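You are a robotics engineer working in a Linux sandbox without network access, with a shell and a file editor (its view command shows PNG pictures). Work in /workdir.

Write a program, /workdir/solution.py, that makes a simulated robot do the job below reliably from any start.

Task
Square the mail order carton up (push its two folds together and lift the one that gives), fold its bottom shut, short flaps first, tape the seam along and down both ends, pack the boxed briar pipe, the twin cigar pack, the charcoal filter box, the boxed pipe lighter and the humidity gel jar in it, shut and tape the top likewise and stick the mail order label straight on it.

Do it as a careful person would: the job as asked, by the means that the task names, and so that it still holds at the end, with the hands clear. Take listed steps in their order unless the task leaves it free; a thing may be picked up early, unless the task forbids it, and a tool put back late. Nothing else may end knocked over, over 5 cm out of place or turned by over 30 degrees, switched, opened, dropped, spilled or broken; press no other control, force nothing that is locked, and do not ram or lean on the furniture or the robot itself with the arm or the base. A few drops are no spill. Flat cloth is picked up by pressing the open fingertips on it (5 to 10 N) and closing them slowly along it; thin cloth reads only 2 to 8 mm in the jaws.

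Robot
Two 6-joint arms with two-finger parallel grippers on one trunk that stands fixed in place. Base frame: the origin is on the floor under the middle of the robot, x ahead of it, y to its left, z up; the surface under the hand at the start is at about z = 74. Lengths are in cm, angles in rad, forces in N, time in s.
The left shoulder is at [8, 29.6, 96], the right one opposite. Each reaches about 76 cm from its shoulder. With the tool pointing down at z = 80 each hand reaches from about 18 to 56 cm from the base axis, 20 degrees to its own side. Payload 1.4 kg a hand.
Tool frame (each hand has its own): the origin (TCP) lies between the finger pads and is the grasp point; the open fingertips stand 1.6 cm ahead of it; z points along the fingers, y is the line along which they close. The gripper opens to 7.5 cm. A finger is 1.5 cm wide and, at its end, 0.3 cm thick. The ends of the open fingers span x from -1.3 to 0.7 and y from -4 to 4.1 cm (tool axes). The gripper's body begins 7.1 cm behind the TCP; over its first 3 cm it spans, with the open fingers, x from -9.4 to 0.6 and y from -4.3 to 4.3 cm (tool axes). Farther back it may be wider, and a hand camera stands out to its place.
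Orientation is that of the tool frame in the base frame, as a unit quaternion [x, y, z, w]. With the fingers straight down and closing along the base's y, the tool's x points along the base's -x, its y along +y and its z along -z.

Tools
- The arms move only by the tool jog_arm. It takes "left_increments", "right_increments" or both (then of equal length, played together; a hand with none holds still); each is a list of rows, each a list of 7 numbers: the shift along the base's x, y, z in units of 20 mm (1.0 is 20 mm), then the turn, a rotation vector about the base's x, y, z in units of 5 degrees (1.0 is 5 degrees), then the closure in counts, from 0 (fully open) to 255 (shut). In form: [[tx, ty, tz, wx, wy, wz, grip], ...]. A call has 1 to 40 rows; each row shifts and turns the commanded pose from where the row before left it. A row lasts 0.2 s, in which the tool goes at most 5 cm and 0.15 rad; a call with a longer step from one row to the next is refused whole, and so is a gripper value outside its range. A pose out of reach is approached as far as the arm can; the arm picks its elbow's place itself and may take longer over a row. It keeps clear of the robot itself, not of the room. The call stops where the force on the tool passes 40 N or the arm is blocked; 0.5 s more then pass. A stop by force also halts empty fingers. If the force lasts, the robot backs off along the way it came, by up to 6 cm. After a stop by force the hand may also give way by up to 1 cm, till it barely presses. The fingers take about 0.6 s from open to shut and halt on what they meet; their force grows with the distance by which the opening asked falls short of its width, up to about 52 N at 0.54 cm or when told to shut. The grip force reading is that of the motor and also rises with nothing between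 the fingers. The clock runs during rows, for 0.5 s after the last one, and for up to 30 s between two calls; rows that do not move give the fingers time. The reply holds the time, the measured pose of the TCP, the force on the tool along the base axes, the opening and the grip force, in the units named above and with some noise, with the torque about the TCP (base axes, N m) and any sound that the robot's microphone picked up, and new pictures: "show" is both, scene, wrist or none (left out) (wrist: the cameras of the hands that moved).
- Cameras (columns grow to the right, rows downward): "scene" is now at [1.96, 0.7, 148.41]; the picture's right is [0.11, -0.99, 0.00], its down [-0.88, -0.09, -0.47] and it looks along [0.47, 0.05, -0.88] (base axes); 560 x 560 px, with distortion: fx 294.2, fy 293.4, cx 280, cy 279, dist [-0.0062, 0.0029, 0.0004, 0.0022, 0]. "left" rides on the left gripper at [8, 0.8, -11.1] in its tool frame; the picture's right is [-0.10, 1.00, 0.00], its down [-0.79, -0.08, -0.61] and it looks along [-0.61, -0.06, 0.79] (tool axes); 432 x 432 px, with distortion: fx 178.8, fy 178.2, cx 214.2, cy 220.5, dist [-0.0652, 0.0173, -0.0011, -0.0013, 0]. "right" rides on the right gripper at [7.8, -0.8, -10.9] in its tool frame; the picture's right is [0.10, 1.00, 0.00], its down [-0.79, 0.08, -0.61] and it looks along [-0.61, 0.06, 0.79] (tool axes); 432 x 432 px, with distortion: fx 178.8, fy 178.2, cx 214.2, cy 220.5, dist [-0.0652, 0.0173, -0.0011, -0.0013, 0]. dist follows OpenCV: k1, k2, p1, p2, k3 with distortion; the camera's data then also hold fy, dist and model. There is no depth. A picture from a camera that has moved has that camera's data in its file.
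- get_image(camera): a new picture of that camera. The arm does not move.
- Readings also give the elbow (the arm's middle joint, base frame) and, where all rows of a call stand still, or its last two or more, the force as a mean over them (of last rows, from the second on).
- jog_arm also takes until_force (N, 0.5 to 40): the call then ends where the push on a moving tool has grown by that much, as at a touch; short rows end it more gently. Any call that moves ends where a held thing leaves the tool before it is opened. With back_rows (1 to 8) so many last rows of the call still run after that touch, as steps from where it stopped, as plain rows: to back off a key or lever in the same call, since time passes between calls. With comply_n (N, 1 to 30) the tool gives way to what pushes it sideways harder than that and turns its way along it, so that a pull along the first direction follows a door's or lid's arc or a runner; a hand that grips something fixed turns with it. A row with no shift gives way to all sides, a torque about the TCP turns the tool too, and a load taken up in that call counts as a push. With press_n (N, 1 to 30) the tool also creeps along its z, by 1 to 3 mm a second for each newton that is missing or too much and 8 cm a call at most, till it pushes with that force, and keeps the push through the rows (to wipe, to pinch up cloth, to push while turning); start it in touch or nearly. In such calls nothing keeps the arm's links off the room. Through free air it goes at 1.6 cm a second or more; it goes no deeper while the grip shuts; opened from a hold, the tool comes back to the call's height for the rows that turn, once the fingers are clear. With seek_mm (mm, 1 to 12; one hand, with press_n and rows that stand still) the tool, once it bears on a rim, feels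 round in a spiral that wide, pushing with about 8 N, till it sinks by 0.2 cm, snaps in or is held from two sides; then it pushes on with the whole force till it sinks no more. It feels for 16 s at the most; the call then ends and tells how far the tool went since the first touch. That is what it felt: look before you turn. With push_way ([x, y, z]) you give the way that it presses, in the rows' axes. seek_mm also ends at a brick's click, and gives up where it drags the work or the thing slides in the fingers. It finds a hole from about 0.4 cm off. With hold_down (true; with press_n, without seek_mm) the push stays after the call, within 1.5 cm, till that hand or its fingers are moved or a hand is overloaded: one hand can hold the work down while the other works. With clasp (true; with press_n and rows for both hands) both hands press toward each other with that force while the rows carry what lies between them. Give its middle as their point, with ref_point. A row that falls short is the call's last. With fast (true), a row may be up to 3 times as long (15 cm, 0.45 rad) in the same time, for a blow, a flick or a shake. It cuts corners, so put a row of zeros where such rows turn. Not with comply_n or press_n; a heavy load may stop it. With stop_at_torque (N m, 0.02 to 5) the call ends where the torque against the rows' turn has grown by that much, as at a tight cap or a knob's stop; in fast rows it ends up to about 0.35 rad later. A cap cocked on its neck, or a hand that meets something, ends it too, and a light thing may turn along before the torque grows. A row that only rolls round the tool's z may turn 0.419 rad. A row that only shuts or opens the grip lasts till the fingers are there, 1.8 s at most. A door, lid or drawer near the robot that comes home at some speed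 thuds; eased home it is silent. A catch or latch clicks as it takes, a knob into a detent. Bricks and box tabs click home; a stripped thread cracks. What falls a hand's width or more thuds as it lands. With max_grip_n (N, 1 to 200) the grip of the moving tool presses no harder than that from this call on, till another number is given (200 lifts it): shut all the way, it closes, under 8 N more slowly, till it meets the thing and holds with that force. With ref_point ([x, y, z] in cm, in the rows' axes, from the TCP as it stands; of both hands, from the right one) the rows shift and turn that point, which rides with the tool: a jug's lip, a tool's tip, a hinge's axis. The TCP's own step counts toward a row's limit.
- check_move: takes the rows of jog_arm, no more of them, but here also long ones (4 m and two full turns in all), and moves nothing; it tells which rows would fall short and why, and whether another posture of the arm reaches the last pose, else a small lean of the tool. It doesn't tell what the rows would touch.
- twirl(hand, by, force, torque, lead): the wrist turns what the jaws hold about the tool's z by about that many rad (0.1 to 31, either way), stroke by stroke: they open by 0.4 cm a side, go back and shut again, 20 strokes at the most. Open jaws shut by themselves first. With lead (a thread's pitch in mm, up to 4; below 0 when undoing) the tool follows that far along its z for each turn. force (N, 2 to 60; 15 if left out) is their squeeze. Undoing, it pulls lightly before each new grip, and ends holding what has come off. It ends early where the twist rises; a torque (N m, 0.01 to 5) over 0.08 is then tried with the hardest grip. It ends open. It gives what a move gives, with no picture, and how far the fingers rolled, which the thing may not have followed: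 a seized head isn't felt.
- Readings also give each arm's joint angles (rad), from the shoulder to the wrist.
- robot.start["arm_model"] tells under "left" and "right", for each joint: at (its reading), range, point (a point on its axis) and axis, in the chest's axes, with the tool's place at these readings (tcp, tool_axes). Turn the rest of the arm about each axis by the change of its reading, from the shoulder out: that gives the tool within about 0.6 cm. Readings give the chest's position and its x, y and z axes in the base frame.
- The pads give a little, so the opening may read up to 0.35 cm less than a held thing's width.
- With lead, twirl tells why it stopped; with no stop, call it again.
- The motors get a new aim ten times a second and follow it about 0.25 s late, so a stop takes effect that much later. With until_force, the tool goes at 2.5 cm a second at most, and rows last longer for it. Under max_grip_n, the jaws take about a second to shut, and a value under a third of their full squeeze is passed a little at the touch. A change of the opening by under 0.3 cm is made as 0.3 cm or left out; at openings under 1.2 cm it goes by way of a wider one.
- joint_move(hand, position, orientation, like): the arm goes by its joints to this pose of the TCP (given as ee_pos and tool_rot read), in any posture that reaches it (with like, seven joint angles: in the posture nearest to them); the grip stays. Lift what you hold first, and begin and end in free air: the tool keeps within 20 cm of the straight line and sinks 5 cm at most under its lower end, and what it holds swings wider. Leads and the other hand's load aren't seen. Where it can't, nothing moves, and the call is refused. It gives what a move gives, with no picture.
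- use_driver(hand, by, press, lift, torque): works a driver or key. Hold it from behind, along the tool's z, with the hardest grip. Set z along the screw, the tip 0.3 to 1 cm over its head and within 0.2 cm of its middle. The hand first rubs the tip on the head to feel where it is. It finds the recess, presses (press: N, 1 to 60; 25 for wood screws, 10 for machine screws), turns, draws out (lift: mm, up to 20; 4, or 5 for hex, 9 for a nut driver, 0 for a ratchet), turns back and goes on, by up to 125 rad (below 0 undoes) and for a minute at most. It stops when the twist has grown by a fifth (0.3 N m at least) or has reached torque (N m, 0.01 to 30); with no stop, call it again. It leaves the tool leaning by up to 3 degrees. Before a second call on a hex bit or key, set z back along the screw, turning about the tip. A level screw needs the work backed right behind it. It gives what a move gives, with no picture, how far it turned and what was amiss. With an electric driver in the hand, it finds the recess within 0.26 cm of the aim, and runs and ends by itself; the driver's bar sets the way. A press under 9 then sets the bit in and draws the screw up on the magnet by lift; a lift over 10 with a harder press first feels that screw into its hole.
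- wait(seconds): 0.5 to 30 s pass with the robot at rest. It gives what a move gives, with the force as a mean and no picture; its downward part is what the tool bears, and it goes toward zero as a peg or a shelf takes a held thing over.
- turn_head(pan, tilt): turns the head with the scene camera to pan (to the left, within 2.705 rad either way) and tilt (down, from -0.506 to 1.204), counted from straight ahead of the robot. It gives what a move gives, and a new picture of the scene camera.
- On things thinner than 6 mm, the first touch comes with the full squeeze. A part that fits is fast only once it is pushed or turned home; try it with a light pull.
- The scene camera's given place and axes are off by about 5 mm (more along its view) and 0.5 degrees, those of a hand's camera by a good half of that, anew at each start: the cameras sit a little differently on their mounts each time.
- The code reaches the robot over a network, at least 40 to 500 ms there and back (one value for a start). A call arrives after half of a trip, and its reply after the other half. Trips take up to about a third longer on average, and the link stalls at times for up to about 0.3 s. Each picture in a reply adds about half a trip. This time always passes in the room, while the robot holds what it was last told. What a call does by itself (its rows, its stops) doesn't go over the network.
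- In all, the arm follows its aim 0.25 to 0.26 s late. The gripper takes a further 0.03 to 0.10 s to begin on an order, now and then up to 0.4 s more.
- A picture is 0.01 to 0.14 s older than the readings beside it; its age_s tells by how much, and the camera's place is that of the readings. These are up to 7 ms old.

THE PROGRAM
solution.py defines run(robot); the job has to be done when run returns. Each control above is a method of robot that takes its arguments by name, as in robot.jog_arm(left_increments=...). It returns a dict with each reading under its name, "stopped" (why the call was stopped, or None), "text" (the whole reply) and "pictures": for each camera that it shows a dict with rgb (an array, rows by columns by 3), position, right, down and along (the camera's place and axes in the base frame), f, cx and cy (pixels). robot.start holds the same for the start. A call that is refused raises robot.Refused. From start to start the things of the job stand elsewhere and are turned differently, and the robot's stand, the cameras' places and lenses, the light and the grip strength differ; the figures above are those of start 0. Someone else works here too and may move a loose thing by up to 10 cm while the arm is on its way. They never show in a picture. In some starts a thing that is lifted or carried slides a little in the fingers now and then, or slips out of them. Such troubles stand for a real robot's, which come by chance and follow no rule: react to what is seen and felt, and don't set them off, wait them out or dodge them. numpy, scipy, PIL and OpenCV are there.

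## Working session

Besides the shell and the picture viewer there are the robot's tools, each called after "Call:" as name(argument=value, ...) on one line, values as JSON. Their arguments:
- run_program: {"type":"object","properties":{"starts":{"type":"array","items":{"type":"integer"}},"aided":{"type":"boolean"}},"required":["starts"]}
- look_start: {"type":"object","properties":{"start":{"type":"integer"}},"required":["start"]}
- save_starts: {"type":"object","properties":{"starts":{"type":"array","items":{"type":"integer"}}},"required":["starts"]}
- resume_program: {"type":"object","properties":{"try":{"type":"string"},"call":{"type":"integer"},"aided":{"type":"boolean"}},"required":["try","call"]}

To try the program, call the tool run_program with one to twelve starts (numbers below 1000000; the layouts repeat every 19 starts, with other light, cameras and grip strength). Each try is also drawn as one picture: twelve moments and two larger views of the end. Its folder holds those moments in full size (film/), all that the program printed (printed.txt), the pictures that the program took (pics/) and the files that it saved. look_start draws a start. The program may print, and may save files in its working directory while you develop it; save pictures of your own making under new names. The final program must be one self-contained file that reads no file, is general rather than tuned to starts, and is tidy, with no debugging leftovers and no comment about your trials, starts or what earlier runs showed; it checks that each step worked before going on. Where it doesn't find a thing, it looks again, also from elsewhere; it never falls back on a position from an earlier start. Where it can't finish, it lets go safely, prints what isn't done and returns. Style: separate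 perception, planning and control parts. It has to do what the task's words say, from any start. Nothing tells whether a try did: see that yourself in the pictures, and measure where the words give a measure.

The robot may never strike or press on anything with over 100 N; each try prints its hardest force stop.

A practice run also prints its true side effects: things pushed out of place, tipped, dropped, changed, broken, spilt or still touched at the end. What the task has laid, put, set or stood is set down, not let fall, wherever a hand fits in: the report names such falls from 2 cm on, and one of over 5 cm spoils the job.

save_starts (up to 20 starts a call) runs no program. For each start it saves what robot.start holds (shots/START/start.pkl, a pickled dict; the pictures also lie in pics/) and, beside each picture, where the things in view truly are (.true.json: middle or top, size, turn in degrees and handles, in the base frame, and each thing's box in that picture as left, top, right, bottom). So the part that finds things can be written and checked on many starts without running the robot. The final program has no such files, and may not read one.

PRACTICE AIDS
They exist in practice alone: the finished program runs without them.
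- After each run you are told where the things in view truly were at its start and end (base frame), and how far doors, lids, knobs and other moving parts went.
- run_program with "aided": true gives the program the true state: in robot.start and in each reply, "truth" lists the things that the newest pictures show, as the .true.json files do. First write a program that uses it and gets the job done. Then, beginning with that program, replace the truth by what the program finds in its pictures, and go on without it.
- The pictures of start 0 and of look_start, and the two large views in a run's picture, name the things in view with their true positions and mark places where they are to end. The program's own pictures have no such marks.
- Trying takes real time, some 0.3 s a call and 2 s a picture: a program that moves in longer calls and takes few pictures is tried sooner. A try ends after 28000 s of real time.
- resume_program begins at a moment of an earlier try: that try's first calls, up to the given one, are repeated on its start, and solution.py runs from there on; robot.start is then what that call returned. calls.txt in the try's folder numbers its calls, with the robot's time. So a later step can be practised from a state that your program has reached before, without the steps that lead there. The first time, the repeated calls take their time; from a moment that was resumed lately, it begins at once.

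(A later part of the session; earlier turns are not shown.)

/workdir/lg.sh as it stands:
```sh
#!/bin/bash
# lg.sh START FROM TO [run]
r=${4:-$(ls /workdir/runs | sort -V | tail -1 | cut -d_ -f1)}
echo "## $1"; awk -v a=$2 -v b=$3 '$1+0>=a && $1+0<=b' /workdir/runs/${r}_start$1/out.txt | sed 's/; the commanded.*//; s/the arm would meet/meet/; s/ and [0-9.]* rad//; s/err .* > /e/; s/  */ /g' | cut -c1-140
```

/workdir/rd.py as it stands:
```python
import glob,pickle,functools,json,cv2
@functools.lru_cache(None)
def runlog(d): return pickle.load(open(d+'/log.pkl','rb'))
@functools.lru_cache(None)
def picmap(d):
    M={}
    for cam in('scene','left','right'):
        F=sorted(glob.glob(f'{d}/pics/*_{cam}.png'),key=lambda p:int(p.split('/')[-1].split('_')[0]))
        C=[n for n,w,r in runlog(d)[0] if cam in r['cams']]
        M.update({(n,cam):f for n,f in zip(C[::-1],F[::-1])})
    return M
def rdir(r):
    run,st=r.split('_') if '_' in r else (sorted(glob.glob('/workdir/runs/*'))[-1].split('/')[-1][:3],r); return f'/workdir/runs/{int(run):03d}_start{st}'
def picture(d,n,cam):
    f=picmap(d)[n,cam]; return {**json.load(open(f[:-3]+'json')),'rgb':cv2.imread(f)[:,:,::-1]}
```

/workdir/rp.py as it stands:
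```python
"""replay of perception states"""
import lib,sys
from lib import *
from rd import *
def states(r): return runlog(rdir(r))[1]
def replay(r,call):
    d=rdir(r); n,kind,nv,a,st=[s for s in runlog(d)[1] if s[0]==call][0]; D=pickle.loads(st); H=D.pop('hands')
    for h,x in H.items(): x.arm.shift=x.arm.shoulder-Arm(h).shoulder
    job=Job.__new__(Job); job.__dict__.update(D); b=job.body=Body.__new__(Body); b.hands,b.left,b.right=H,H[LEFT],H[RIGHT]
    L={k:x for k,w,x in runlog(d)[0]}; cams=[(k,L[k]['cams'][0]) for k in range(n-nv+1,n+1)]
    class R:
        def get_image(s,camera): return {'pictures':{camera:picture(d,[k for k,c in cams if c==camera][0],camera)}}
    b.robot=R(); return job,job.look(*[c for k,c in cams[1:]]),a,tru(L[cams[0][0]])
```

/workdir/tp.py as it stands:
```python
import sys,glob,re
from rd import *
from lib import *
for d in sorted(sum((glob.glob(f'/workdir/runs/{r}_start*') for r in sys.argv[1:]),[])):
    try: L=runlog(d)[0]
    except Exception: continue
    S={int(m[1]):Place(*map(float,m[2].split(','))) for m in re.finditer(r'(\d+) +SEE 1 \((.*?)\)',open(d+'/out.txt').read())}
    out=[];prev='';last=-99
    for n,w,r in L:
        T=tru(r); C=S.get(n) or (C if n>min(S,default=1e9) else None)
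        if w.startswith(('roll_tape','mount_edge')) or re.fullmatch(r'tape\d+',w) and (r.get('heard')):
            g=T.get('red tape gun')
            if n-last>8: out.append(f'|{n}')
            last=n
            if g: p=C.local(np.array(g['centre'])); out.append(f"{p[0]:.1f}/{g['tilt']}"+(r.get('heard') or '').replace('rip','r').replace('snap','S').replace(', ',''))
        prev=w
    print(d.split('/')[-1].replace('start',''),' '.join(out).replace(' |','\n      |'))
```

```bash
cd /workdir && cat src/70_skills.py
```

```text
# ======================================================================================
# Skills: looking, travelling and carrying
# ======================================================================================

CARTON = "carton"
HOME = {LEFT: np.array([-0.3, -0.61, 1.93, 0.89, 1.38, -0.14]), RIGHT: np.array([-0.96, -0.61, 1.93, 0.89, 1.38, -0.14])}
GAZES = [(-0.15, 1.0, {}), (-0.8, 1.1, {RIGHT: (1.5, 0.8, -0.8)}), (0.3, 0.95, {LEFT: (-0.66, 0, 0)})]
CALIBRATION_POSTURES = np.array([[-0.08, 0.28, 1.31, 1.38, 1.25, 1.16], [0.21, -0.26, 2.37, 0.56, 1.78, 0.77],
                                 [0.62, -0.07, 1.6, 1.4, 1.98, 0.37], [0.62, -0.26, 2.16, 1.09, 1.83, -1.2]])
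GOODS_GRIP, GOODS_WEIGHT, CARTON_WEIGHT, HANDLE_WIDTH = 14, 0.6, 1.1, 2.2


def holds(hand, name):
    """Whether the opening fits the thing. A box may have tumbled onto its side."""
    return np.abs(hand.width - (HANDLE_WIDTH if name == GUN else SHAPES[name].size[1:])).min() < 0.9


class Worker:
    def __init__(self, robot):
        self.body, self.world = Body(robot), World()
        self.carried, self.pinched, self.guesses = {}, {}, []
        self.chosen, self.doubts = {}, collections.Counter()

    @property
    def arms(self):
        return {name: hand.arm for name, hand in self.body.hands.items()}

    def other(self, hand):
        return self.body.right if hand == LEFT else self.body.left

    def sight(self, hand):
        return Sight(hand, self.body.picture(hand), self.body.hands[hand].readings)

    def look(self, *hands):
        """Views of the scene camera and of the given hands' cameras."""
        errors = self.world.errors
        return [corrected(self.body.picture("scene"), errors["scene"])] + [self.sight(hand).corrected(errors[hand]) for hand in hands]

    def look_from_above(self, place):
        self.travel(LEFT, look_down().way(self.choose(look_down(), place), place)["enter"][0])
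        views = self.look(LEFT)
        self.park(LEFT)
        return views

    def find(self, *names):
        """Searches with the hands parked; for what is missing, again with head and arms turned, and behind the carton."""
        missing = self.world.survey(*self.look(), names)
        if not missing:
            return
        parked = [hand for hand in SIDE if self.is_parked(hand)]
        for pan, tilt, turns in GAZES[1:] + GAZES[:1]:
            self.body.turn_head(pan, tilt)
            if parked:
                self.body.swing({hand: [HOME[hand] + np.r_[turns.get(hand, ZERO), ZERO]] for hand in parked})
            missing = missing and self.world.survey(*self.look(), missing)
        for left in (10, -6):
            if missing and self.world.carton and LEFT in parked:
                behind = replace(self.rim(), yaw=0).sub(15, left)
                missing = self.world.survey(self.look_from_above(behind)[1], missing)
        expect(not set(missing) - {LEAFLET}, "not found: " + ", ".join(missing))

    def get_ready(self):
        self.body.swing({hand: [HOME[hand]] for hand in SIDE})
        self.body.turn_head(*GAZES[0][:2])
        self.find(*SHAPES)
        scene, before, sights = self.body.picture("scene"), dict(self.world.places), []
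        for posture in CALIBRATION_POSTURES:
            self.body.swing({hand: [posture] for hand in SIDE})
            sights += [self.sight(hand) for hand in SIDE]
        self.body.swing({hand: [HOME[hand]] for hand in SIDE})
        self.find(*SHAPES)
        marks = {name: before[name] for name in (FLAT, PIPE, FILTERS, LIGHTER, JAR)
                 if norm(before[name].at() - self.world.places[name].at()) < 0.6}
        errors = calibrate(scene, sights, marks) if FLAT in marks else None
        expect(errors, "the cameras could not be calibrated")
        self.world.errors, self.world.table = errors, None
        for name, hand in self.body.hands.items():
            hand.recalibrate(calibrated_arm(name, errors[name]))
        self.find(*SHAPES)

    def see_carton(self, loose=1.0):
        """Looks with the scene camera and, failing that, with the hands' cameras too."""
        held = [box for hand in self.body.hands.values() for box in hand.held_boxes()]
        guesses, self.guesses = self.guesses, []
        return any(self.world.follow_carton([view.without(held, 4) for view in self.look(*hands)], loose, guesses)
                   for hands in ((), SIDE))

    def find_carton(self, loose=1.0):
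        """Parks the hands and looks. Flaps that were shut may have sprung open."""
        self.park(*SIDE)
        self.guesses += [self.world.carton.but(upper=AJAR)] * int(self.world.carton.upper[0] > 60)
        expect(self.see_carton(loose), "the carton is not as it was left")

    def go(self, name, goal, opening=None):
        hand = self.body.hands[name]
        route = plan_route(hand.arm, hand.wanted, goal, max(hand.width, opening or 0), hand.cargo.balls,
                           self.world.obstacles(carton=True), self.other(name).balls())
        if route is None:
            raise Trouble(f"the {name} arm finds no free way")
        self.body.swing({name: route}, opening, 0.6 if hand.cargo.weight else 1.0)

    def travel(self, hand, aim):
        self.go(hand, self.arms[hand].reach(aim), aim.opening)

    def is_parked(self, hand):
        return np.allclose(self.body.hands[hand].wanted, HOME[hand], atol=0.15)

    def park(self, *hands):
        for hand in hands:
            if not self.is_parked(hand):
                self.go(hand, HOME[hand])
            self.body.regain(hand)

    def rate(self, gesture, place, thing=CARTON):
        handled = self.world.boards if thing == CARTON else self.world.places[thing].put(SHAPES[thing].bounds) * (thing == FEEDER)
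        return gesture.rate(self.arms[gesture.hand], place, self.world.obstacles((thing,), thing != CARTON),
                            handled, self.other(gesture.hand).balls())

    def choose(self, gesture, place, thing=CARTON):
        """The best style. One that has just led into trouble counts as worse."""
        costs = self.rate(gesture, place, thing)
        if costs.min() > HOPELESS:
            raise Trouble(f"the {gesture.hand} hand cannot get at the {thing}")
        choices = [(gesture.hand, gesture.name, thing, style) for style in range(len(costs))]
        style = (costs + [0.3 * self.doubts[choice] for choice in choices]).argmin()
        self.chosen[gesture.hand] = choices[style]
        return style

    def approach(self, thing, where, *gestures):
        """Takes the hands to the start of the gestures, looks again, and follows a thing that has been moved.

        where() gives the gestures' frame. Gives the gestures' ways.
        """
        hands = [gesture.hand for gesture in gestures]
        for _ in range(3):
            place, styles = where(), []
            for gesture in gestures:
                styles.append(self.choose(gesture, place, thing))
                self.travel(gesture.hand, gesture.way(styles[-1], place)[gesture.rated[0]][0])
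            if thing == CARTON:
                self.see_carton()
            elif not self.world.confirm(self.look(*hands), thing):
                self.park(*hands)
                self.find(thing)
                continue
            if where().is_near(place, 2.5, 10):
                return [gesture.way(style, where()) for gesture, style in zip(gestures, styles)]
        raise Trouble(f"the {thing} is not where it was seen")

    def pick(self, name, gesture):
        """Lifts a good or the gun, and gives the style in which it is held."""
        hand = self.body.hands[gesture.hand]
        way, = self.approach(name, lambda: self.world.places[name], gesture)
        above, grip = way["enter"]
        self.body.move(**{hand.name: [above, grip]}, speed=7)
        self.body.settle(hand.name)
        expect(hand.miss[2] < 1.7, f"the fingers have landed on the {name}")
        self.body.grip(hand.name, force=HARDEST_GRIP if name == GUN else GOODS_GRIP)
        place = self.world.places.pop(name)
        expect(holds(hand, name), f"the {name} is not in the fingers")
        weight, centre = (GUN_WEIGHT, GUN_CENTRE) if name == GUN else (GOODS_WEIGHT, ZERO)
        hand.cargo = Cargo.of(place.put(SHAPES[name].bounds), hand.pose(), weight, place.at(*centre))
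        self.carried[hand.name] = name, way
        self.body.move(**{hand.name: above.but(opening=SHUT)}, speed=7)
        expect(holds(hand, name), f"the {name} has left the fingers")
        return way.style

    def put(self, hand, aims):
        """Lowers what a hand carries through the aims until it bears on its rest, and lets go."""
        (name, _), hand, rest = self.carried[hand], self.body.hands[hand], aims[-1]
        expect(holds(hand, name), f"the {name} has left the fingers")
        down = [aim.but(opening=SHUT) for aim in (*aims[:-1], rest.moved(Z))]
        self.body.move(**{hand.name: down}, speed=7)
        self.body.settle(hand.name)
        self.body.move(**{hand.name: rest.but(opening=SHUT, force=-2 * Z)}, speed=3)
        hand.cargo = Cargo()
        del self.carried[hand.name]
        self.body.move(**{hand.name: rest.but(opening=SHUT, force=-Z)}, hold=2)
        self.body.grip(hand.name, rest.opening)
        self.body.move(**{hand.name: aims[::-1]}, speed=7)

    def set_down(self, hand, spot=None):
        """Sets what a hand carries on a spot, or back where it was."""
        name, way = self.carried[hand]
        way = way.at(spot or way.place)
        self.travel(hand, way["enter"][0].but(opening=SHUT))
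        self.put(hand, way["enter"])
        self.world.places[name] = way.place

    def shift(self, name, gesture, spot):
        self.pick(name, gesture)
        self.set_down(gesture.hand, spot)

    def drag_to(self, thing, where, place):
        """The hands go on by as much as friction has held them back."""
        ways = self.approach(thing, where, *side_by_side(*(drag(hand, thing == FLAT) for hand in SIDE), self.arms, (where(), place)))
        self.body.move(*(way["enter"] + way.gliding("press", place) for way in ways), speed=5)
        self.body.move(*([hand.aim.moved(-hand.miss * (1, 1, 0)), hand.aim] + way.at(place)["enter"][::-1]
                         for hand, way in zip(self.body.hands.values(), ways)), speed=5)

    def rim(self):
        return self.world.carton.rim

    def pinch(self, gesture):
        """Takes hold of a flap of the standing carton, unless the hand has it already. Gives the gesture's way."""
        if gesture.hand not in self.pinched:
            way, = self.approach(CARTON, self.rim, gesture)
            self.body.move(**{gesture.hand: way["enter"]}, speed=6)
            expect(0.1 < self.body.grip(gesture.hand) < 1, "the flap is not in the fingers")
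            self.pinched[gesture.hand] = way
        return self.pinched[gesture.hand]

    def release(self, hand):
        if hand in self.pinched:
            leave = self.pinched.pop(hand)["leave"]
            self.body.grip(hand, leave[0].opening)
            self.body.move(**{hand: leave}, speed=7)

    def let_go(self):
        """Eases all pushes, backs the hands off, puts back what they carry and parks them."""
        hands = self.body.hands
        self.carried = {name: load for name, load in self.carried.items() if holds(hands[name], load[0])}
        empty = [name for name in hands if name not in self.carried and not self.is_parked(name)]
        for name in empty:
            hands[name].cargo = Cargo()
        moves = [self.body.relax]
        for move, names in ((self.back_off, set(empty) - set(self.pinched)), (self.release, SIDE), (self.park, empty),
                            (self.set_down, self.carried), (self.park, SIDE)):
            moves += [functools.partial(move, name) for name in sorted(names)]
        for move in moves:
            with contextlib.suppress(Trouble):
                move()

    def back_off(self, name):
        def room(aim):
            centres, radii = hand.arm.balls(hand.arm.reach(aim), hand.width)
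            return min((gaps(centres, self.world.obstacles()) - radii).min(), 1.0)

        hand = self.body.hands[name]
        if hand.width > 0.1:
            self.body.grip(name, min(hand.width + 2.5, WIDE))
        ways_out = [hand.aim.backed(back).moved(up * Z) for back, up in ((5, 0), (3, 4), (0, 5))]
        self.body.move(**{name: max(ways_out, key=room)}, speed=5)
```

```bash
cd /workdir && cat src/80_job.py
```

```text
# ======================================================================================
# The job
# ======================================================================================

class Job(Worker):
    def __init__(self, robot):
        super().__init__(robot)
        self.layout = self.gun_rest = self.label_style = None
        self.used = set()

    def steps(self):
        """The job's parts, each with the steps that it takes."""
        step = functools.partial
        folds = self.fold_left_flap, self.fold_right_flap, self.fold_near_flap, self.fold_far_flap
        return {"look round": [self.get_ready], "make room": [self.lay_out, *[self.make_room] * 2],
                "square the carton up": [self.bring_to_opening, self.square_up],
                "fold the bottom shut": [step(fold, BOTTOM) for fold in (self.stand_up, *folds)],
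                "tape the bottom": [step(self.tape, BOTTOM)],
                "turn the carton over": [self.lay_down, step(self.stand_up, TOP)],
                **{f"pack the {name}": [step(self.pack, name)] for name in SLOTS},
                "fold the top shut": [step(fold, TOP) for fold in folds], "tape the top": [step(self.tape, TOP)],
                "stick the label on": [self.peel_label, self.stick_label], "put the tape gun back": [self.return_gun]}

    def attempt(self, step):
        """Tries a step up to four times; after trouble it lets go and looks what is where."""
        self.doubts.clear()
        for tries_left in (3, 2, 1, 0):
            self.chosen.clear()
            try:
                return step()
            except Trouble as trouble:
                print(f"Trouble: {trouble}.")
                self.doubts.update(self.chosen.values())
                self.let_go()
                if not tries_left:
                    raise
                self.take_stock()

    def take_stock(self):
        carton = self.world.carton
        if carton:
            if min(carton.upper[1::2]) > 40 and carton.upper[0] < 60:
                self.guesses.append(carton.but(upper=(AJAR[0], *carton.upper[1:])))
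            self.find_carton(loose=1 if carton.shear > 80 else 10)
        for name in [name for name in SHAPES if name not in {LEAFLET, *self.world.places, *self.used}]:
            if name in GOODS and self.world.carton and self.lies_inside(name):
                self.used.add(name)
            else:
                self.find(name)

    def lies_inside(self, name):
        return any(shows_inside(view, name, self.world.carton) for view in self.look_from_above(self.rim()))

    def note(self, **changes):
        self.world.carton = self.world.carton.but(**changes)

    def lay_out(self):
        self.layout, self.gun_rest = Layout(self.world, self.arms), self.world.places[GUN]

    def make_room(self):
        for name in sorted(GOODS, key=lambda name: norm(self.world.places[name].at() - self.arms[LEFT].shoulder)):
            if not (self.layout.is_aside(name) and self.layout.is_handy(name)):
                self.stage(name)

    def stage(self, name):
        """Brings a good into the left hand's reach, and then to a better spot."""
        for _ in range(4):
            if self.layout.is_in_reach(name):
                break
            plan = self.layout.plan_handover(name)
            if plan:
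                self.shift(name, *plan)
                self.park(*SIDE)
                break
            self.draw_nearer(name)
        plan = self.layout.plan_staging(name)
        if plan:
            self.shift(name, *plan)
            self.park(*SIDE)
            self.find(name)

    def draw_nearer(self, name):
        gesture, toward = self.layout.plan_rake(name)
        way, = self.approach(name, lambda: replace(self.world.places[name], yaw=toward.yaw), gesture)
        self.body.move(**{gesture.hand: way["enter"]}, speed=6)
        self.body.settle(gesture.hand)
        self.body.move(**{gesture.hand: way["draw"] + way["leave"]}, speed=5)
        self.park(*SIDE)
        self.find(name)

    def bring_to_opening(self):
        place = self.layout.opening
        if not self.world.places[FLAT].is_near(place, 2.5, 6):
            self.drag_to(FLAT, lambda: self.world.places[FLAT], place)
            self.world.places[FLAT] = place
            self.park(*SIDE)
            self.find(FLAT)
            expect(self.world.places[FLAT].is_near(place, 2.5, 6), "the flat carton is not in its place")

    def finger_span(self):
        return norm(self.body.left.pose().point - self.body.right.pose().point)

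    def square_up(self):
        if self.world.carton and self.world.carton.shear < 8:
            self.world.places[FLAT], self.world.carton = self.world.carton.place, None
        if self.world.carton:
            left, right = self.approach(CARTON, lambda: self.world.carton.place, *(
                push_fold(hand, round(self.world.carton.shear)).only("enter", "land", "open") for hand in SIDE))
            self.body.move(left["enter"] + left["land"], right["enter"] + right["land"], speed=5)
        else:
            self.bring_to_opening()
            left, right = self.crack_folds()
            self.world.carton = Carton(left.place, lying=True, shear=20)
            self.used.add(FLAT)
        self.guesses = [self.world.carton.but(shear=OPENED_SHEAR)]
        self.body.move(left["crack"][-1:] + left["open"], right["crack"][-1:] + right["open"], speed=7, hold=10)
        self.body.move(left["leave"], right["leave"], speed=6)
        self.note(shear=OPENED_SHEAR)
        self.guesses = [self.world.carton.but(shear=20)]
        self.find_carton(loose=15)
        expect(self.world.carton.shear > 38, "the carton has not opened")

    def crack_folds(self):
        """Pushes the folds together, harder each time, until the right one gives and rises."""
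        left, right = self.approach(FLAT, lambda: self.world.places[FLAT], *(
            push_fold(hand).only("enter", "land", "brace", "open") for hand in SIDE))
        self.body.move(left["enter"], right["enter"], speed=5)
        self.body.settle(*SIDE)
        self.body.move(left["land"], right["land"], speed=5)
        del self.world.places[FLAT]
        for push_left, push_right, hold in zip(left["push"], right["push"], itertools.count(4, 6)):
            self.expect_folds_held()
            self.body.move(left["brace"] + [push_left], right["brace"] + [push_right], hold=hold)
            self.expect_folds_held()
            self.body.move(left["crack"], right["crack"], speed=6, hold=2)
            if self.finger_span() < LENGTH + WIDTH - 1.7:
                return left, right
        self.body.move(left["land"][::-1], right["land"][::-1], speed=5)
        raise Trouble("the folds did not give")

    def expect_folds_held(self):
        expect(self.finger_span() > LENGTH + WIDTH - 3, "the fingers have slid over the folds")

    def stand_up(self, end):
        """Swings the lying carton up by a flap."""
        carton, target, hand = self.world.carton, self.layout.setting[end], self.body.right
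        if not carton.lying:
            return
        start, = self.approach(CARTON, lambda: flap_lift(self.world.carton)[1], self.layout.lift_to_setting(carton, end))
        self.body.move(right=start["enter"], speed=6)
        self.body.move(right=start["hook"], speed=4, hold=3)
        self.body.move(right=start["raise"], speed=6, hold=3)
        expect(0.1 < hand.width < 1, "the flap is not in the fingers")
        parts = np.linspace(0, 1, len(start["swing"]))
        ways = [start.at(start.place.toward(target.sub(flap_lift(carton)[2]), part)) for part in parts]
        middle = carton.under(target).place
        hand.cargo = Cargo.of([], ways[-1]["set"][-1], CARTON_WEIGHT, middle.at(up=carton.height - WALL / 2))
        self.guesses = [carton.but(place=middle, lying=lying) for lying in (False, True)]
        self.body.move(right=[way["swing"][k] for k, way in enumerate(ways)], speed=8)
        hand.cargo = Cargo()
        self.body.move(right=ways[-1]["set"], speed=5)
        for _ in range(3):
            leaning = hand.miss @ target.axes[0]
            if abs(leaning) > 0.35:
                self.body.move(right=hand.aim.moved(2.5 * leaning * target.axes[0]), speed=5)
                middle = middle.sub(2.5 * leaning)
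        self.note(place=middle, lying=False)
        self.guesses, self.pinched[RIGHT] = [], hold_far_flap().way(start.style, self.rim())
        self.release(RIGHT)
        self.find_carton(loose=8 if end == BOTTOM else 1)

    def glide(self, hand, place):
        """Draws the carton to another place by the flap that a hand holds."""
        way = self.pinched[hand]
        rim = replace(place, z=way.place.z)
        aims = way.gliding("rest", rim)
        self.body.move(**{hand: [aim.but(force=2.5 * Z) for aim in aims] + aims[-1:]}, speed=6)
        self.world.carton, self.pinched[hand] = self.world.carton.under(place), way.at(rim)

    def push_against_hold(self, hand, aims, **options):
        """Moves a hand, while the other one, which holds the carton, takes up its push."""
        holder = self.other(hand)
        self.body.move(**{hand: aims, holder.name: [holder.aim.but(force=holder.aim.force * Z - aim.force * (0.8, 0.8, 0))
                                                    for aim in aims]}, **options)

    def push_flap(self, gesture):
        """Goes on as the flap gives, and pushes harder where it rubs."""
        hand, holder = self.body.hands[gesture.hand], self.other(gesture.hand)
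        way, = self.approach(CARTON, self.rim, gesture)
        self.body.move(**{hand.name: way["enter"]}, speed=7)
        for aim in way["fold"]:
            for more in (0, 3, 6):
                self.push_against_hold(hand.name, [aim.but(force=aim.force + more * unit(aim.force))], speed=5)
                lag = (holder.miss * (1, 1, 0) - hand.miss) @ unit(aim.force)
                if lag < 1.2:
                    break
            if lag > 3:
                break
        self.push_against_hold(hand.name, way["leave"] if lag < 3 else way["leave"][-1:])
        expect(lag < 2, "a flap did not fold")

    def move_open_carton(self, place, leeway=5):
        if place and not self.world.carton.place.is_near(place, leeway, 4 * leeway):
            self.pinch(self.layout.hold_for_gliding(place))
            self.guesses = [self.world.carton]
            self.glide(RIGHT, place)
            self.release(RIGHT)
            self.find_carton()

    def fold_left_flap(self, end):
        """The first flap also holds the walls square."""
        place = self.layout.folding[end]
        self.move_open_carton(self.layout.plan_squaring(end), leeway=0)
        self.pinch(self.layout.hold_for_gliding(place, upright=True))
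        self.guesses = [self.world.carton]
        self.push_flap(fold_short_flap(LEFT, DEEPEST_FOLD[end], min(self.world.carton.shear, 90)))
        self.note(shear=88, upper=(0, 0, 0, SPRING_BACK * DEEPEST_FOLD[end]))
        self.glide(RIGHT, place)
        expect(self.see_carton(), "the carton is not square")

    def hold_near_flap(self):
        return self.pinch(pinch_near_flap(max(round(self.world.carton.upper[0]), 0)))

    def fold_right_flap(self, end):
        self.hold_near_flap()
        self.release(RIGHT)
        self.push_flap(fold_short_flap(RIGHT, DEEPEST_FOLD[end]))
        self.note(upper=(0, SPRING_BACK * DEEPEST_FOLD[end]) * 2)

    def fold_near_flap(self, end):
        """The right hand holds the short flaps down until the near flap lies over them."""
        pinch = self.hold_near_flap()
        bridge, = self.approach(CARTON, self.rim, bridge_short_flaps())
        self.body.move(right=bridge["enter"] + bridge["press"], speed=5)
        self.body.move(pinch["half"], speed=5)
        folded = norm(self.body.left.miss) < 2.5
        self.body.move(right=bridge["leave"], speed=8)
        expect(folded, f"the near {end} flap did not fold")
        self.body.move(pinch["fold"], speed=5)
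        self.note(upper=(50, 86, 0, 86))

    def fold_far_flap(self, end):
        self.body.move(self.hold_near_flap()["fold"][-1], speed=5)
        self.push_flap(draw_far_flap())
        self.note(upper=AJAR)
        self.park(RIGHT)
        self.bring_to_taping(end)
        expect(min(self.world.carton.upper) > 25, "the long flaps are not folded")

    def bring_to_taping(self, end):
        carton, place = self.world.carton, self.layout.taping[end].sub(*PRESSING_OFFSET[end])
        if LEFT in self.pinched or carton.upper[0] < 60 and not carton.place.is_near(place, 3.5, 7):
            self.body.move(self.hold_near_flap()["rest"], speed=5)
            self.glide(LEFT, place)
            self.release(LEFT)
            self.find_carton()
        elif carton.upper[0] >= 60 and not carton.place.is_near(self.layout.taping[end], 3.5, 7):
            self.slide(self.layout.taping[end])

    def slide(self, place):
        """Takes the shut carton to another place."""
        self.drag_to(CARTON, self.rim, self.world.carton.but(place=place).rim)
        self.guesses = [self.world.carton]
        self.note(place=place)
        self.find_carton()

    def fetch_gun(self):
        self.find(GUN)
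        if self.rate(take_gun(True), self.world.places[GUN], GUN).min() > 0.6:
            plan = self.layout.plan_gun_turn()
            if plan:
                self.shift(GUN, *plan)
        self.pick(GUN, take_gun(True))

    def seam(self):
        """The rim's frame, shifted by as much as the gun's head lies beside its usual place in the hand."""
        grip, head = gun_grip(), self.body.right.cargo.boxes[-1].mean(0)
        return self.rim().sub((grip.tcp + grip.axes @ head - ROLLER)[2])

    def hold_shut(self):
        press, = self.approach(CARTON, self.rim, beside_tape_gun(press_long_flaps(), self.arms, self.rim()))
        self.body.move(press["enter"], speed=6)
        for aim in press["press"]:
            self.body.move(aim, speed=3)
            if self.body.left.miss[2] > 1.2:
                self.body.move([aim.moved(slide * press.place.axes[1]) for slide in (2.5, -2.5, 0)], speed=4)
        expect(abs(self.body.left.miss[2]) < 1.5, "the long flaps are not held shut")
        self.note(upper=CLOSED)
        return press

    def roll_tape(self, way, *parts):
        """Runs the gun on. Tape has to be heard coming off the roll."""
        rips = self.body.heard.count("rip")
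        for part in parts:
            self.body.move(right=way[part], speed=4)
        expect(self.body.heard.count("rip") > rips, "the tape does not stick")

    def is_tape_cut(self):
        return "rip" not in self.body.heard.split("snap")[-1]

    def cut_tape(self, way):
        """Tilts the blade into the tape; again and farther in if the carton has given way."""
        for inward in (0, 1, 2):
            self.body.move(right=way.at(way.place.sub(left=-inward))["cut"], speed=4)
            if self.is_tape_cut():
                break
        self.body.move(right=way["leave"], speed=4)

    def set_down(self, hand, spot=None):
        """Tape that still ties the gun to the carton is first torn over the carton's edge."""
        if not self.is_tape_cut():
            with contextlib.suppress(Trouble):
                way, = self.approach(CARTON, self.rim, run_tape().only("enter"))
                self.body.move(right=way["enter"] + way["enter"][:1], speed=4)
            self.body.heard = ""
        super().set_down(hand, spot)

    def mount_edge(self, way):
        """Sets the roller on the top just past the wall, which it has felt; farther in if it slides off."""
        wall = way.place.sub(left=max(self.body.right.miss @ way.place.axes[1] - 0.4, 0))
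        for inward in (0, 1.5, 3):
            self.body.move(right=way.at(wall)["first edge"] + way.at(wall.sub(left=inward))["landing"], speed=4)
            if self.body.right.miss[2] > -1.4:
                break

    def tape(self, end):
        self.bring_to_taping(end)
        self.fetch_gun()
        press = self.hold_shut()
        way, = self.approach(CARTON, self.seam, run_tape().only("enter"))
        self.roll_tape(way, "enter", "first wall")
        self.body.heard = self.body.heard[self.body.heard.rfind("rip"):]
        self.mount_edge(way)
        self.roll_tape(way, "first half")
        self.body.move(press["leave"])
        steady, = self.approach(CARTON, self.rim, beside_tape_gun(steady_carton(), self.arms, self.rim()))
        way = way.at(self.seam())
        self.roll_tape(way, "second half")
        self.body.move(steady["press"], speed=5)
        self.body.move(right=way["second edge"], speed=4)
        rips = self.body.heard.count("rip")
        self.body.move(right=way["second wall"], speed=4)
        self.cut_tape(way)
        in_one_piece = self.body.heard.split("snap")[0].count("rip") > rips and self.is_tape_cut()
        self.body.move(steady["leave"])
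        self.park(LEFT)
        self.set_down(RIGHT)
        self.find_carton()
        expect(in_one_piece and min(self.world.carton.upper) > 75 and shows_tape(*self.look(), self.rim()),
               f"the {end} is not taped from end to end")

    def lay_down(self):
        """Lets the carton swing onto its side."""
        if self.world.carton.lying:
            return
        place = self.layout.lying
        left, right = self.approach(CARTON, lambda: self.world.carton.place, *(
            tongs(hand).only("enter", costs=tongs(hand).only("lower").rate(self.arms[hand], place)) for hand in SIDE))
        self.body.move(left["enter"] + left["lift"], right["enter"] + right["lift"], speed=6)
        left, right = left.at(place), right.at(place)
        self.guesses, self.world.carton = [self.world.carton], Carton(place, lying=True, lower=CLOSED)
        self.body.move(left["lower"], right["lower"], speed=6)
        self.body.move(left["leave"], right["leave"], speed=6)
        self.find_carton()
        expect(self.world.carton.lying, "the carton does not lie on its side")

    def pack(self, name):
        if name in self.used:
            return
        if not self.layout.is_in_reach(name):
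            self.move_open_carton(self.layout.folding[TOP])
        if not self.layout.is_handy(name):
            self.stage(name)
        self.move_open_carton(self.layout.setting[TOP])
        gesture, turns = packing_grasp(name, self.arms[LEFT], self.world.carton)
        style = self.pick(name, gesture)
        way, = self.approach(CARTON, lambda: self.world.carton.place.sub(*SLOTS[name]).sub(yaw=turns[style]),
                             gesture.in_style(style).only("carry"))
        self.put(LEFT, way["set"])
        expect(any(shows_inside(view, name, self.world.carton) for view in self.look(LEFT)), f"the {name} is not seen in the carton")
        self.used.add(name)
        self.find_carton()

    def label_spot(self):
        return self.rim().sub(*LABEL_SPOT)

    def label_supply(self):
        return self.world.places[FEEDER].sub(up=FEEDER_HEIGHT)

    def peel_label(self):
        if self.label_style is not None and not shows_label(*self.look(), self.label_supply()):
            return
        self.find(FEEDER)
        peeling = carry_label().only("enter", "peel")
        place = self.layout.plan_labelling(peeling.rate(self.arms[RIGHT], self.label_supply(), self.world.obstacles((FEEDER,))))
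        if place:
            self.slide(place)
        way, = self.approach(FEEDER, self.label_supply, peeling.only(costs=self.rate(carry_label().only("lay", "rub"), self.label_spot())))
        self.body.move(right=way["enter"], speed=5)
        self.body.settle(RIGHT)
        self.body.grip(RIGHT)
        self.label_style = way.style
        self.body.move(right=way["peel"], speed=4)
        expect(not shows_label(self.look(RIGHT)[1], way.place), "the label is still on the feeder")

    def stick_label(self):
        if not fit_label(*self.look(), self.label_spot()):
            way, = self.approach(CARTON, self.label_spot, carry_label().in_style(self.label_style).only("lay"))
            self.body.move(right=way["lay"], speed=4)
            self.body.settle(RIGHT)
            for aim in way["pin"]:
                self.body.move(right=aim, speed=3, hold=1)
            self.body.move(right=way["rub"] + way["leave"], speed=5)
            self.find_carton()
        label = fit_label(*self.look(), self.label_spot())
        expect(label and label.is_near(self.label_spot(), 4, 10), "the label is not straight on the carton")

    def return_gun(self):
        self.find(GUN)
        if not self.world.places[GUN].is_near(self.gun_rest, 3, 20):
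            self.shift(GUN, take_gun(False).only(costs=self.rate(take_gun(False), self.gun_rest, GUN)), self.gun_rest)
        self.park(*SIDE)


def run(robot):
    job = Job(robot)
    parts = job.steps()
    for done, steps in enumerate(parts.values()):
        try:
            for step in steps:
                job.attempt(step)
        except (Trouble, robot.Refused) as trouble:
            print(f"Stopped: {trouble}. Not done: {'; '.join(list(parts)[done:])}.")
            return
    print("The carton is packed, taped and labelled.")
```

```bash
cd /workdir && export OMP_NUM_THREADS=1 && python3 tp.py 086 | cut -c1-220; python3 tw.py 086; cat tw.py; cat devrun.py
```

```text
086_23 |205 -0.0/89 -0.0/90r 0.0/90r 0.1/90rr 0.3/90rrr 0.9/90r 0.9/90r
      |475 -0.3/90 -0.3/90rSr -0.5/89r -0.5/90r -0.4/90rrr 0.3/90r 0.1/90rSr
086_25 |276 -0.0/90 0.0/90r -0.2/90r 0.1/90rr 0.2/89rrr 1.3/90r 1.1/90Sr
      |321 0.6/90 0.7/90r 0.6/90r 0.7/90rr 0.9/89rrr 1.8/90rr
      |366 -0.8/90 -0.5/90r -1.0/90r -0.8/90rr -0.6/89rrr 0.5/90r 0.3/90r
      |587 -0.4/90 -0.1/90rSr -0.3/90r -0.0/90rr 0.2/89rrr 1.0/89r 0.8/89rSr
086_27 |241 0.2/90 0.2/90r 0.2/90r 0.3/90rr 0.5/89rrr 0.9/90r 0.9/89r
      |488 0.4/90 0.4/90rrSr -0.5/88r 0.5/90r 0.4/90r 0.4/89rrr 1.0/89r 0.7/88rSr
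086_34 |244 -0.3/90 -0.3/91r -0.3/91r -0.2/90rr -0.1/90rrr 0.7/90r 0.6/90r
      |477 -0.2/91 -0.0/91rSr -0.1/90r -0.3/90rr -0.3/89rrr 0.5/89r 0.1/89rSr
086_36 |258 0.2/93 0.1/93r 0.1/94r 0.1/94rr 0.3/92rrr 1.1/92r
      |311 1.4/97 1.4/97
      |351 -1.0/91 -1.2/91r -0.9/92r -0.8/92rr -0.5/91rrr 0.3/91r 0.0/92r
      |592 -0.1/91 -0.0/91rSr -1.0/88 -0.1/90r -0.2/90r -0.1/90rrr 0.7/89r 0.6/89rSr
086_39 |219 -0.3/90 -0.2/91r -0.3/91r -0.1/91rr 0.1/90rrr 0.9/91r 0.9/91r
      |440 0.1/91 0.1/92rSr -0.1/91r -0.1/90rr 0.0/90rrr 1.1/90r 0.7/90rSr
086_40 |255 0.1/90 0.1/90r 0.3/90r 0.3/90rr 0.5/90rrr 1.2/89r 1.0/90r
      |473 -0.6/90 -0.5/90rSr -1.5/88 -0.5/90r -0.4/90r -0.3/90rrr 0.5/89r 0.1/89rSr
086_43 |221 -0.1/90 -0.2/90r -0.4/90r -0.3/90rr 0.0/89rrr 0.8/90rr 0.6/90r
      |441 -0.3/91 -0.2/90rSr -0.3/90r -0.4/90rr -0.4/89rrr 0.6/90r 0.2/89rSr
086_45 |237 0.0/90 -0.1/90r -0.0/90r -0.0/90rr 0.2/89rrr 1.0/90r 0.8/90r
      |474 0.1/90 0.1/90rSr 0.1/90r 0.2/90rr 0.3/89rrr 1.2/89r 0.8/89rSr
086_47 |196 0.3/90 0.1/90r 0.2/90r 0.2/90rr 0.5/90rrr 1.3/90r 0.9/90r
      |417 -0.5/91 -0.5/91rSr -0.6/90r -0.5/90rr -0.6/90rrr 0.1/89r -0.0/89rSr
086_48 |263 -0.1/91 -0.3/91r -0.2/91r -0.2/91rr -0.1/90rrr 0.7/90r 0.5/90r
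      |524 -0.2/90 -0.2/91rrSr -0.3/90r -0.2/90rr 0.0/90rrr 0.6/90rr 0.4/89rSr
086_52 |177 0.2/90 0.0/91r 0.1/90r 0.1/90rr 0.3/90rrr 1.1/90r 0.8/90r
      |415 0.2/90 0.0/91rSr -0.1/90r 0.1/90rr 0.0/90rrr 0.9/89r 0.6/89rSr
(408, 1260, 3)
"""unwarp end walls from the PEER pictures: tw.py RUN"""
import sys,glob,re,cv2
from rp import *
from mont import grid,label
ims=[]
for f in sorted(glob.glob(f'runs/{sys.argv[1]}_start*/out.txt'),key=lambda f:int(re.search(r'start(\d+)',f)[1])):
    d='/workdir/'+f[:-8]; k=re.search(r'start(\d+)',f)[1]; P={h:int(n) for n,h in re.findall(r'(\d+) PEER (\w+)',open(f).read())}
    if not P: continue
    W=pickle.load(open(glob.glob(d+'/ck14_*')[0],'rb'))[1]['world']; L={n:r for n,w,r in runlog(d)[0]}
    for h,n in P.items():
        q=np.array(L[n-1][h+'_joint angles'])[[0,1,3,4,5,6]]; pic=picture(d,n,h); V=Sight(h,View(pic),q).corrected(W.errors[h])
        s,x=np.mgrid[3:-10.6:-.1,-9:9:.1]; pts=np.stack([x,SIDE[h]*(12.8-np.maximum(s,0)),np.minimum(s,0)+.3],-1)
        px=V.project(W.carton.rim.put([pts.reshape(-1,3)])[0]).reshape(*s.shape,2).astype('f4')
        im=cv2.remap(np.ascontiguousarray(pic['rgb']),px[...,0],px[...,1],cv2.INTER_CUBIC); im=np.clip(im*(130/np.median(im[40:,:,0])),0,255).astype('u1'); ims.append(label(im,f'{k}{h[0]}'))
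grid(ims,7)
"""dev wrapper: logs calls, checkpoints stages"""
import lib,traceback,time,os
from lib import *
SH={'left wall':'W','right wall':'W','left bottom flap':'lb','right bottom flap':'rb','front bottom flap':'nb','back bottom flap':'fb','left top flap':'lt','right top flap':'rt','back top flap':'nt','front top flap':'ft'}
Hand.adrift=False
TN={**NAMES,GUN:'red tape gun',FEEDER:'label'}
v=lambda a:'('+','.join('%.1f'%x for x in a)+')'
def where():
    S=traceback.extract_stack(); a=[f for f in S if '80_job' in f.filename and f.name!='push_against_hold'][-1:]+[f for f in S if '70_sk' in f.filename][-1:]
    return '/'.join(f'{f.name[:10]}{f.lineno}' for f in a)
class Proxy:
    def __init__(s,robot,show): s.r=robot; s.start=robot.start; s.Refused=robot.Refused; s.n=0; s.out=open('out.txt','w',buffering=1); s.T=tru(robot.start); s.ang={}; s.show=show; s.log=[]; s.stage=0
    def say(s,*a): print(s.n,*a,file=s.out)
    def __getattr__(s,name):
        def call(**k):
            w=where()
            if name=='jog_arm' and s.stage in s.show and not any(x in w for x in('/go','get_r')): k['show']='scene'
            rep=getattr(s.r,name)(**k); s.n+=1; T=tru(rep); s.T=T; s.log.append((s.n,w,{**{a:b for a,b in rep.items() if a not in('pictures','text')},'cams':list(rep.get('pictures') or ())}))
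            rep.pop('truth',0); return rep
        return call
    def angles(s):
        o=''
        for n,k in SH.items():
            if n in s.T and abs(s.T[n]['now']-s.ang.get(k,0))>2.5: s.ang[k]=s.T[n]['now']; o+=f' {k}{s.ang[k]:.0f}'
        return o
def carton_err(c,T):
    M=np.array([b.mean(0) for b in c.solids[::3]]); E=[M[norm(M-t['centre']).argmin()]-t['centre'] for n,t in T.items() if n.endswith('wall') or n=='carton']
    return v(np.mean(E,0))+'%.1f'%norm(np.array(E)).max() if E else '?'
def peer(job,P):
    for h,sd in SIDE.items():
        def build(az,el,roll):
            eye=rot_z(sd*az)@rot_x(sd*el)@(0,sd*20,0); cam=frame(np.array([-.61,-.06*sd,.79]),np.array([-.1*sd,1,0]))
            return {'enter':[Aim(eye+(0,sd*12.5,-4),frame(-eye,np.cross(-eye,Z))@rot_z(roll)@cam.T,WIDE,ref=np.array([8,.8*sd,-11.]))]}
        g=Gesture(h,build,az=(0,20,-20,40,55),el=(35,48,58),roll=range(0,360,20)); c=g.rate(job.arms[h],job.rim(),job.world.obstacles(carton=True))
        if c.min()<1.5:
            with contextlib.suppress(Trouble): job.travel(h,g.way(c.argmin(),job.rim())['enter'][0]); job.sight(h); P.say('PEER',h); job.park(h)
def make(last=99,show=(),resume=None,hook=None,once=(),at=None):
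    def run(robot):
        P=Proxy(robot,show); states=[]; take=Body.take
        def take2(b,rep,mv):
            was={h:(H.aim,H.wanted.copy(),H.readings,H.width) for h,H in b.hands.items()}
            try: return take(b,rep,mv)
            finally:
                o=''
                for h,H in b.hands.items():
                    a,_,q,wd=was[h]
                    if np.abs(q-H.readings).max()>.01 or abs(wd-H.width)>.1: o+=f' {h[0].upper()}{v(H.pose().point-a.point)}'+(f'w{H.width:.2f}' if abs(wd-H.width)>.1 else '')
                w=where(); ang=P.angles(); hd=(rep.get('heard') or '').replace('rip, ','r')+''.join(re.findall(r'out of reach.*?\((.*?)\)',rep['text']))
                if '/go' not in w and 'get_r' not in w or ang or hd or rep['stopped']: P.say(w+o+ang,hd,rep['stopped'] or '')
        Body.take=take2
        def state(): return pickle.dumps({**{k:x for k,x in job.__dict__.items() if k not in('body','layout')},'hands':job.body.hands})
        fc=World.follow_carton
        def fc2(w,views,*a,**k):
            states.append((P.n,'carton',len(views),a,state())); e=carton_err(w.carton,P.T); r=fc(w,views,*a,**k); c=w.carton
            P.say('  SEE',int(r),v(c.place),'s%.0f'%c.shear+'L'*c.lying,np.int32(c.upper),'err',e,'>',carton_err(c,P.T)); return r
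        World.follow_carton=fc2
        def err(w,n):
            if TN.get(n) not in P.T or n not in w.places: return 0,''
            t=P.T[TN[n]]; p=w.places[n]; e=[p.x-t['centre'][0],p.y-t['centre'][1],0 if n==JAR else wrap(p.yaw-t['yaw'],90)]; return max(abs(e[0]),abs(e[1]),abs(e[2])/7),n[:3]+v(e)
        cf=World.confirm
        def cf2(w,views,n):
            states.append((P.n,'confirm',len(views),(n,),state())); r=cf(w,views,n); P.say('  CONFIRM',n,int(r),v(w.places[n]),err(w,n)[1]); return r
        World.confirm=cf2
        sv=World.survey
        def sv2(w,sc,names):
            states.append((P.n,'survey',1,(list(names),),state())); r=sv(w,sc,names); bad=[e for m,e in(err(w,n) for n in names) if m>.5]
            if r or bad and w.errors['scene'].any(): P.say('  SURVEY missing',r,*bad)
            return r
        World.survey=sv2
        ch=Worker.choose
        def ch2(j,g,p,*a):
            c=j.rate(g,p,*a); P.say('  plan',where().split('/')[0],g.hand[0],'%.1f'%c.min(),*g.styles[c.argmin()].values()); return ch(j,g,p,*a)
        Worker.choose=ch2
        lib.print=lambda *a:P.say('PRINT',*a)
        first=0
        if resume:
            first=resume[1]; n,d,hands=pickle.load(open(glob.glob(f'/workdir/runs/{resume[0]}/ck{first}_*.pkl')[0],'rb')); P.n=n
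            if at:
                D=pickle.loads([s for s in pickle.load(open(f'/workdir/runs/{resume[0]}/log.pkl','rb'))[1] if s[0]==at][0][-1]); hands=D.pop('hands'); d.update(D); P.n=at; d['layout'].world=d['world']
            job=Job.__new__(Job); job.__dict__.update(d); b=job.body=Body.__new__(Body); b.robot,b.hands,b.left,b.right,b.heard=P,hands,hands[LEFT],hands[RIGHT],''
        else: job=Job(P)
        try:
            if hook: hook(job,P)
            for k,(name,step) in list(enumerate(job.steps().items()))[first:last+2]:
                pickle.dump((P.n,{a:b for a,b in job.__dict__.items() if a!='body'},job.body.hands),open(f'ck{k}_{P.n}.pkl','wb'))
                if k>last: break
                P.stage=k; P.say('=====',k,name); [job.attempt(f) if k not in once else f() for f in step]
                if k==1: L=job.layout; P.say('layout',*(v(p) for p in(L.opening,L.setting[BOTTOM],L.folding[BOTTOM],L.taping[BOTTOM],L.lying,L.setting[TOP],L.folding[TOP],L.taping[TOP])))
            P.say('END ok')
            if last>=14: peer(job,P)
        except Trouble as e: P.say('END TROUBLE',e); P.get_image(camera='scene'); P.say(P.angles())
        except Exception: P.say('END ERROR',traceback.format_exc()[-900:])
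        pickle.dump((P.log,states),open('log.pkl','wb'))
    return run
```

View /workdir/v/a.png

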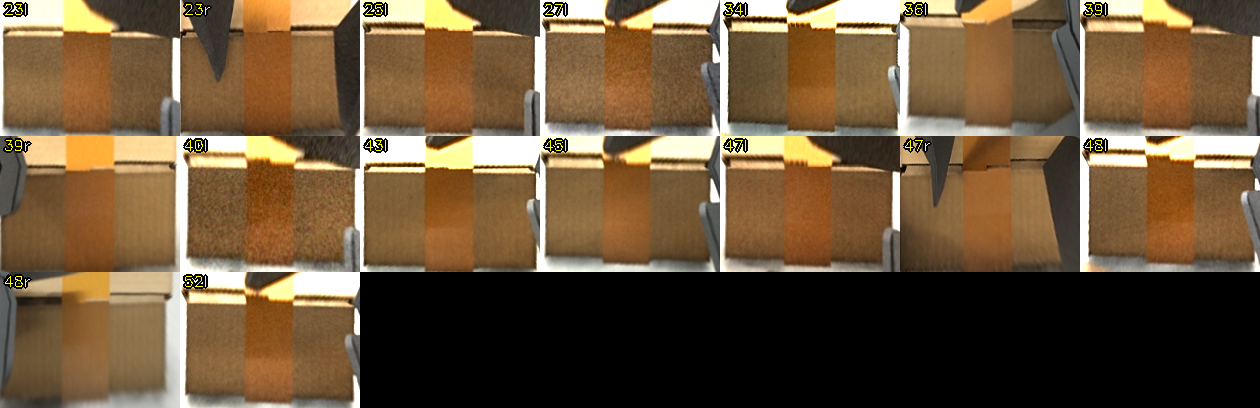

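```bash
cd /workdir && ./lg.sh 25 262 346 086 | cut -c1-150
```

```text
## 25
262 fetch_gun274/pick158 R(0.1,-0.1,-0.2)w2.18 
263 fetch_gun274/pick164 R(0.2,0.1,-0.2) 
263 plan hold_shut282 l 0.1 28 0
265 SEE 1 (47.0,-11.1,61.9) s89 [31 86 42 83] e(-0.0,0.1,0.1)0.2
266 hold_shut283 L(0.1,-0.0,-0.3) 
267 hold_shut285 L(1.6,0.0,0.8) nb46 ft4 
268 hold_shut285 L(1.6,0.3,-1.0) nb74 fb72 
269 hold_shut285 L(0.3,-0.1,-1.0) rb90 nb90 fb85 ft0 
270 hold_shut285 L(0.2,-0.3,-0.8) 
270 plan tape331 r 0.3 -0.6
273 SEE 1 (44.2,-11.4,59.9) s89 [90 90 89 90] e(-0.1,0.1,0.1)0.3
273 plan tape331 r 0.0 0.2
275 SEE 1 (44.2,-11.4,59.8) s89 [90 90 89 90] e(-0.1,0.2,0.1)0.3
276 roll_tape296 R(-0.1,0.1,-0.6) 
277 roll_tape296 R(-0.7,0.6,-0.4) rip 
278 mount_edge323 R(0.0,-0.1,-0.0) fb90 rip 
279 roll_tape296 R(0.1,0.1,-0.2) rrip 
280 tape336 L(-0.1,0.1,-0.3) 
280 plan tape337 l 0.1 10 0 34 6
281 tape337/go100 L(0.2,0.1,0.1) nt5 
282 SEE 1 (44.2,-11.3,60.0) s89 [89 90 89 90] e(0.0,0.2,0.1)0.3
283 roll_tape296 R(-0.2,0.3,-0.2) rrrip 
284 tape340 L(0.1,0.4,-0.6) 
285 tape341 R(-0.3,1.4,-0.0) rip 
286 tape343 R(-0.2,0.9,-0.2) snap, rip 
287 cut_tape305 R(0.6,1.6,1.3) snap 
288 cut_tape308 R(0.0,0.2,-0.4) 
289 tape346 L(0.1,-0.1,0.1) nt2 
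293 set_down317/put173 R(0.1,-0.1,0.1) 
294 set_down317/put174 
295 set_down317/put175 R(-0.0,0.0,-0.2) 
296 set_down317/put178 
297 set_down317/put179 R(-0.9,0.9,-0.1)w6.49 
298 set_down317/put180 R(0.0,0.3,-0.6) 
300 SEE 1 (44.0,-11.7,60.0) s89 [90 90 89 90] e(-0.1,0.3,0.1)0.3
300 PRINT Trouble: the bottom is not taped from end to end.
301 attempt35/let_go232 L(-0.0,0.2,-0.1) 
302 SEE 1 (44.0,-11.7,60.0) s89 [90 90 89 90] e(-0.1,0.3,0.1)0.3
303 plan fetch_gun274 r 0.0 10
306 CONFIRM tape gun 1 (51.4,-55.0,34.7) tap(0.0,-0.1,2.7)
307 fetch_gun274/pick155 R(-0.0,-0.1,-0.0) 
308 fetch_gun274/pick156 
309 fetch_gun274/pick158 R(0.1,-0.1,-0.0)w2.18 
310 fetch_gun274/pick164 R(-0.1,0.3,-0.7) 
310 plan hold_shut282 l 0.1 28 0
312 SEE 1 (44.0,-11.7,60.0) s89 [89 90 89 90] e(-0.0,0.2,0.1)0.3
313 hold_shut283 L(0.1,-0.1,0.0) 
314 hold_shut285 L(-0.5,1.5,-4.5) 
315 hold_shut285 L(0.6,1.2,-2.9) 
316 hold_shut285 L(0.8,0.4,-1.1) 
317 hold_shut285 L(0.7,0.1,-0.7) 
317 plan tape331 r 0.0 0.2
320 SEE 1 (43.6,-11.7,59.3) s89 [89 90 89 90] e(-0.1,0.1,0.1)0.2
321 roll_tape296 R(-0.1,0.1,-0.6) 
322 roll_tape296 L(-0.2,0.3,-0.7) R(-1.4,0.9,-0.4) rip 
323 mount_edge323 R(-0.3,0.3,-0.1) rip 
324 roll_tape296 R(-0.3,0.4,-0.2) rrip 
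325 tape336 L(0.1,0.1,-0.2) 
325 plan tape337 l 0.1 10 0 34 6
327 SEE 1 (42.8,-11.1,61.0) s89 [89 90 89 90] e(0.0,0.2,0.1)0.2
328 roll_tape296 R(0.1,0.2,-0.3) rrrip 
329 tape340 L(0.1,0.4,-0.8) 
330 tape341 R(-0.4,1.3,-0.2) rrip 
331 tape343 R(-0.2,0.8,-0.1) 
332 cut_tape305 R(0.5,1.6,1.2) snap 
333 cut_tape308 R(-0.1,0.4,-0.3) 
334 tape346 L(0.3,0.1,0.1) 
338 set_down317/put173 R(0.3,-0.1,0.4) 
339 set_down317/put174 R(0.5,-0.2,0.2) 
340 set_down317/put175 R(0.7,-0.1,0.7) 
341 set_down317/put178 R(0.6,-0.0,-0.0) 
342 set_down317/put179 R(0.1,-0.2,-0.3)w6.55 
343 set_down317/put180 R(-0.0,0.0,-0.6) 
345 SEE 1 (42.7,-11.2,61.0) s89 [89 90 89 90] e(-0.2,0.3,0.1)0.4
345 PRINT Trouble: the bottom is not taped from end to end.
346 attempt35/let_go232 L(-0.0,0.2,-0.1) 
```

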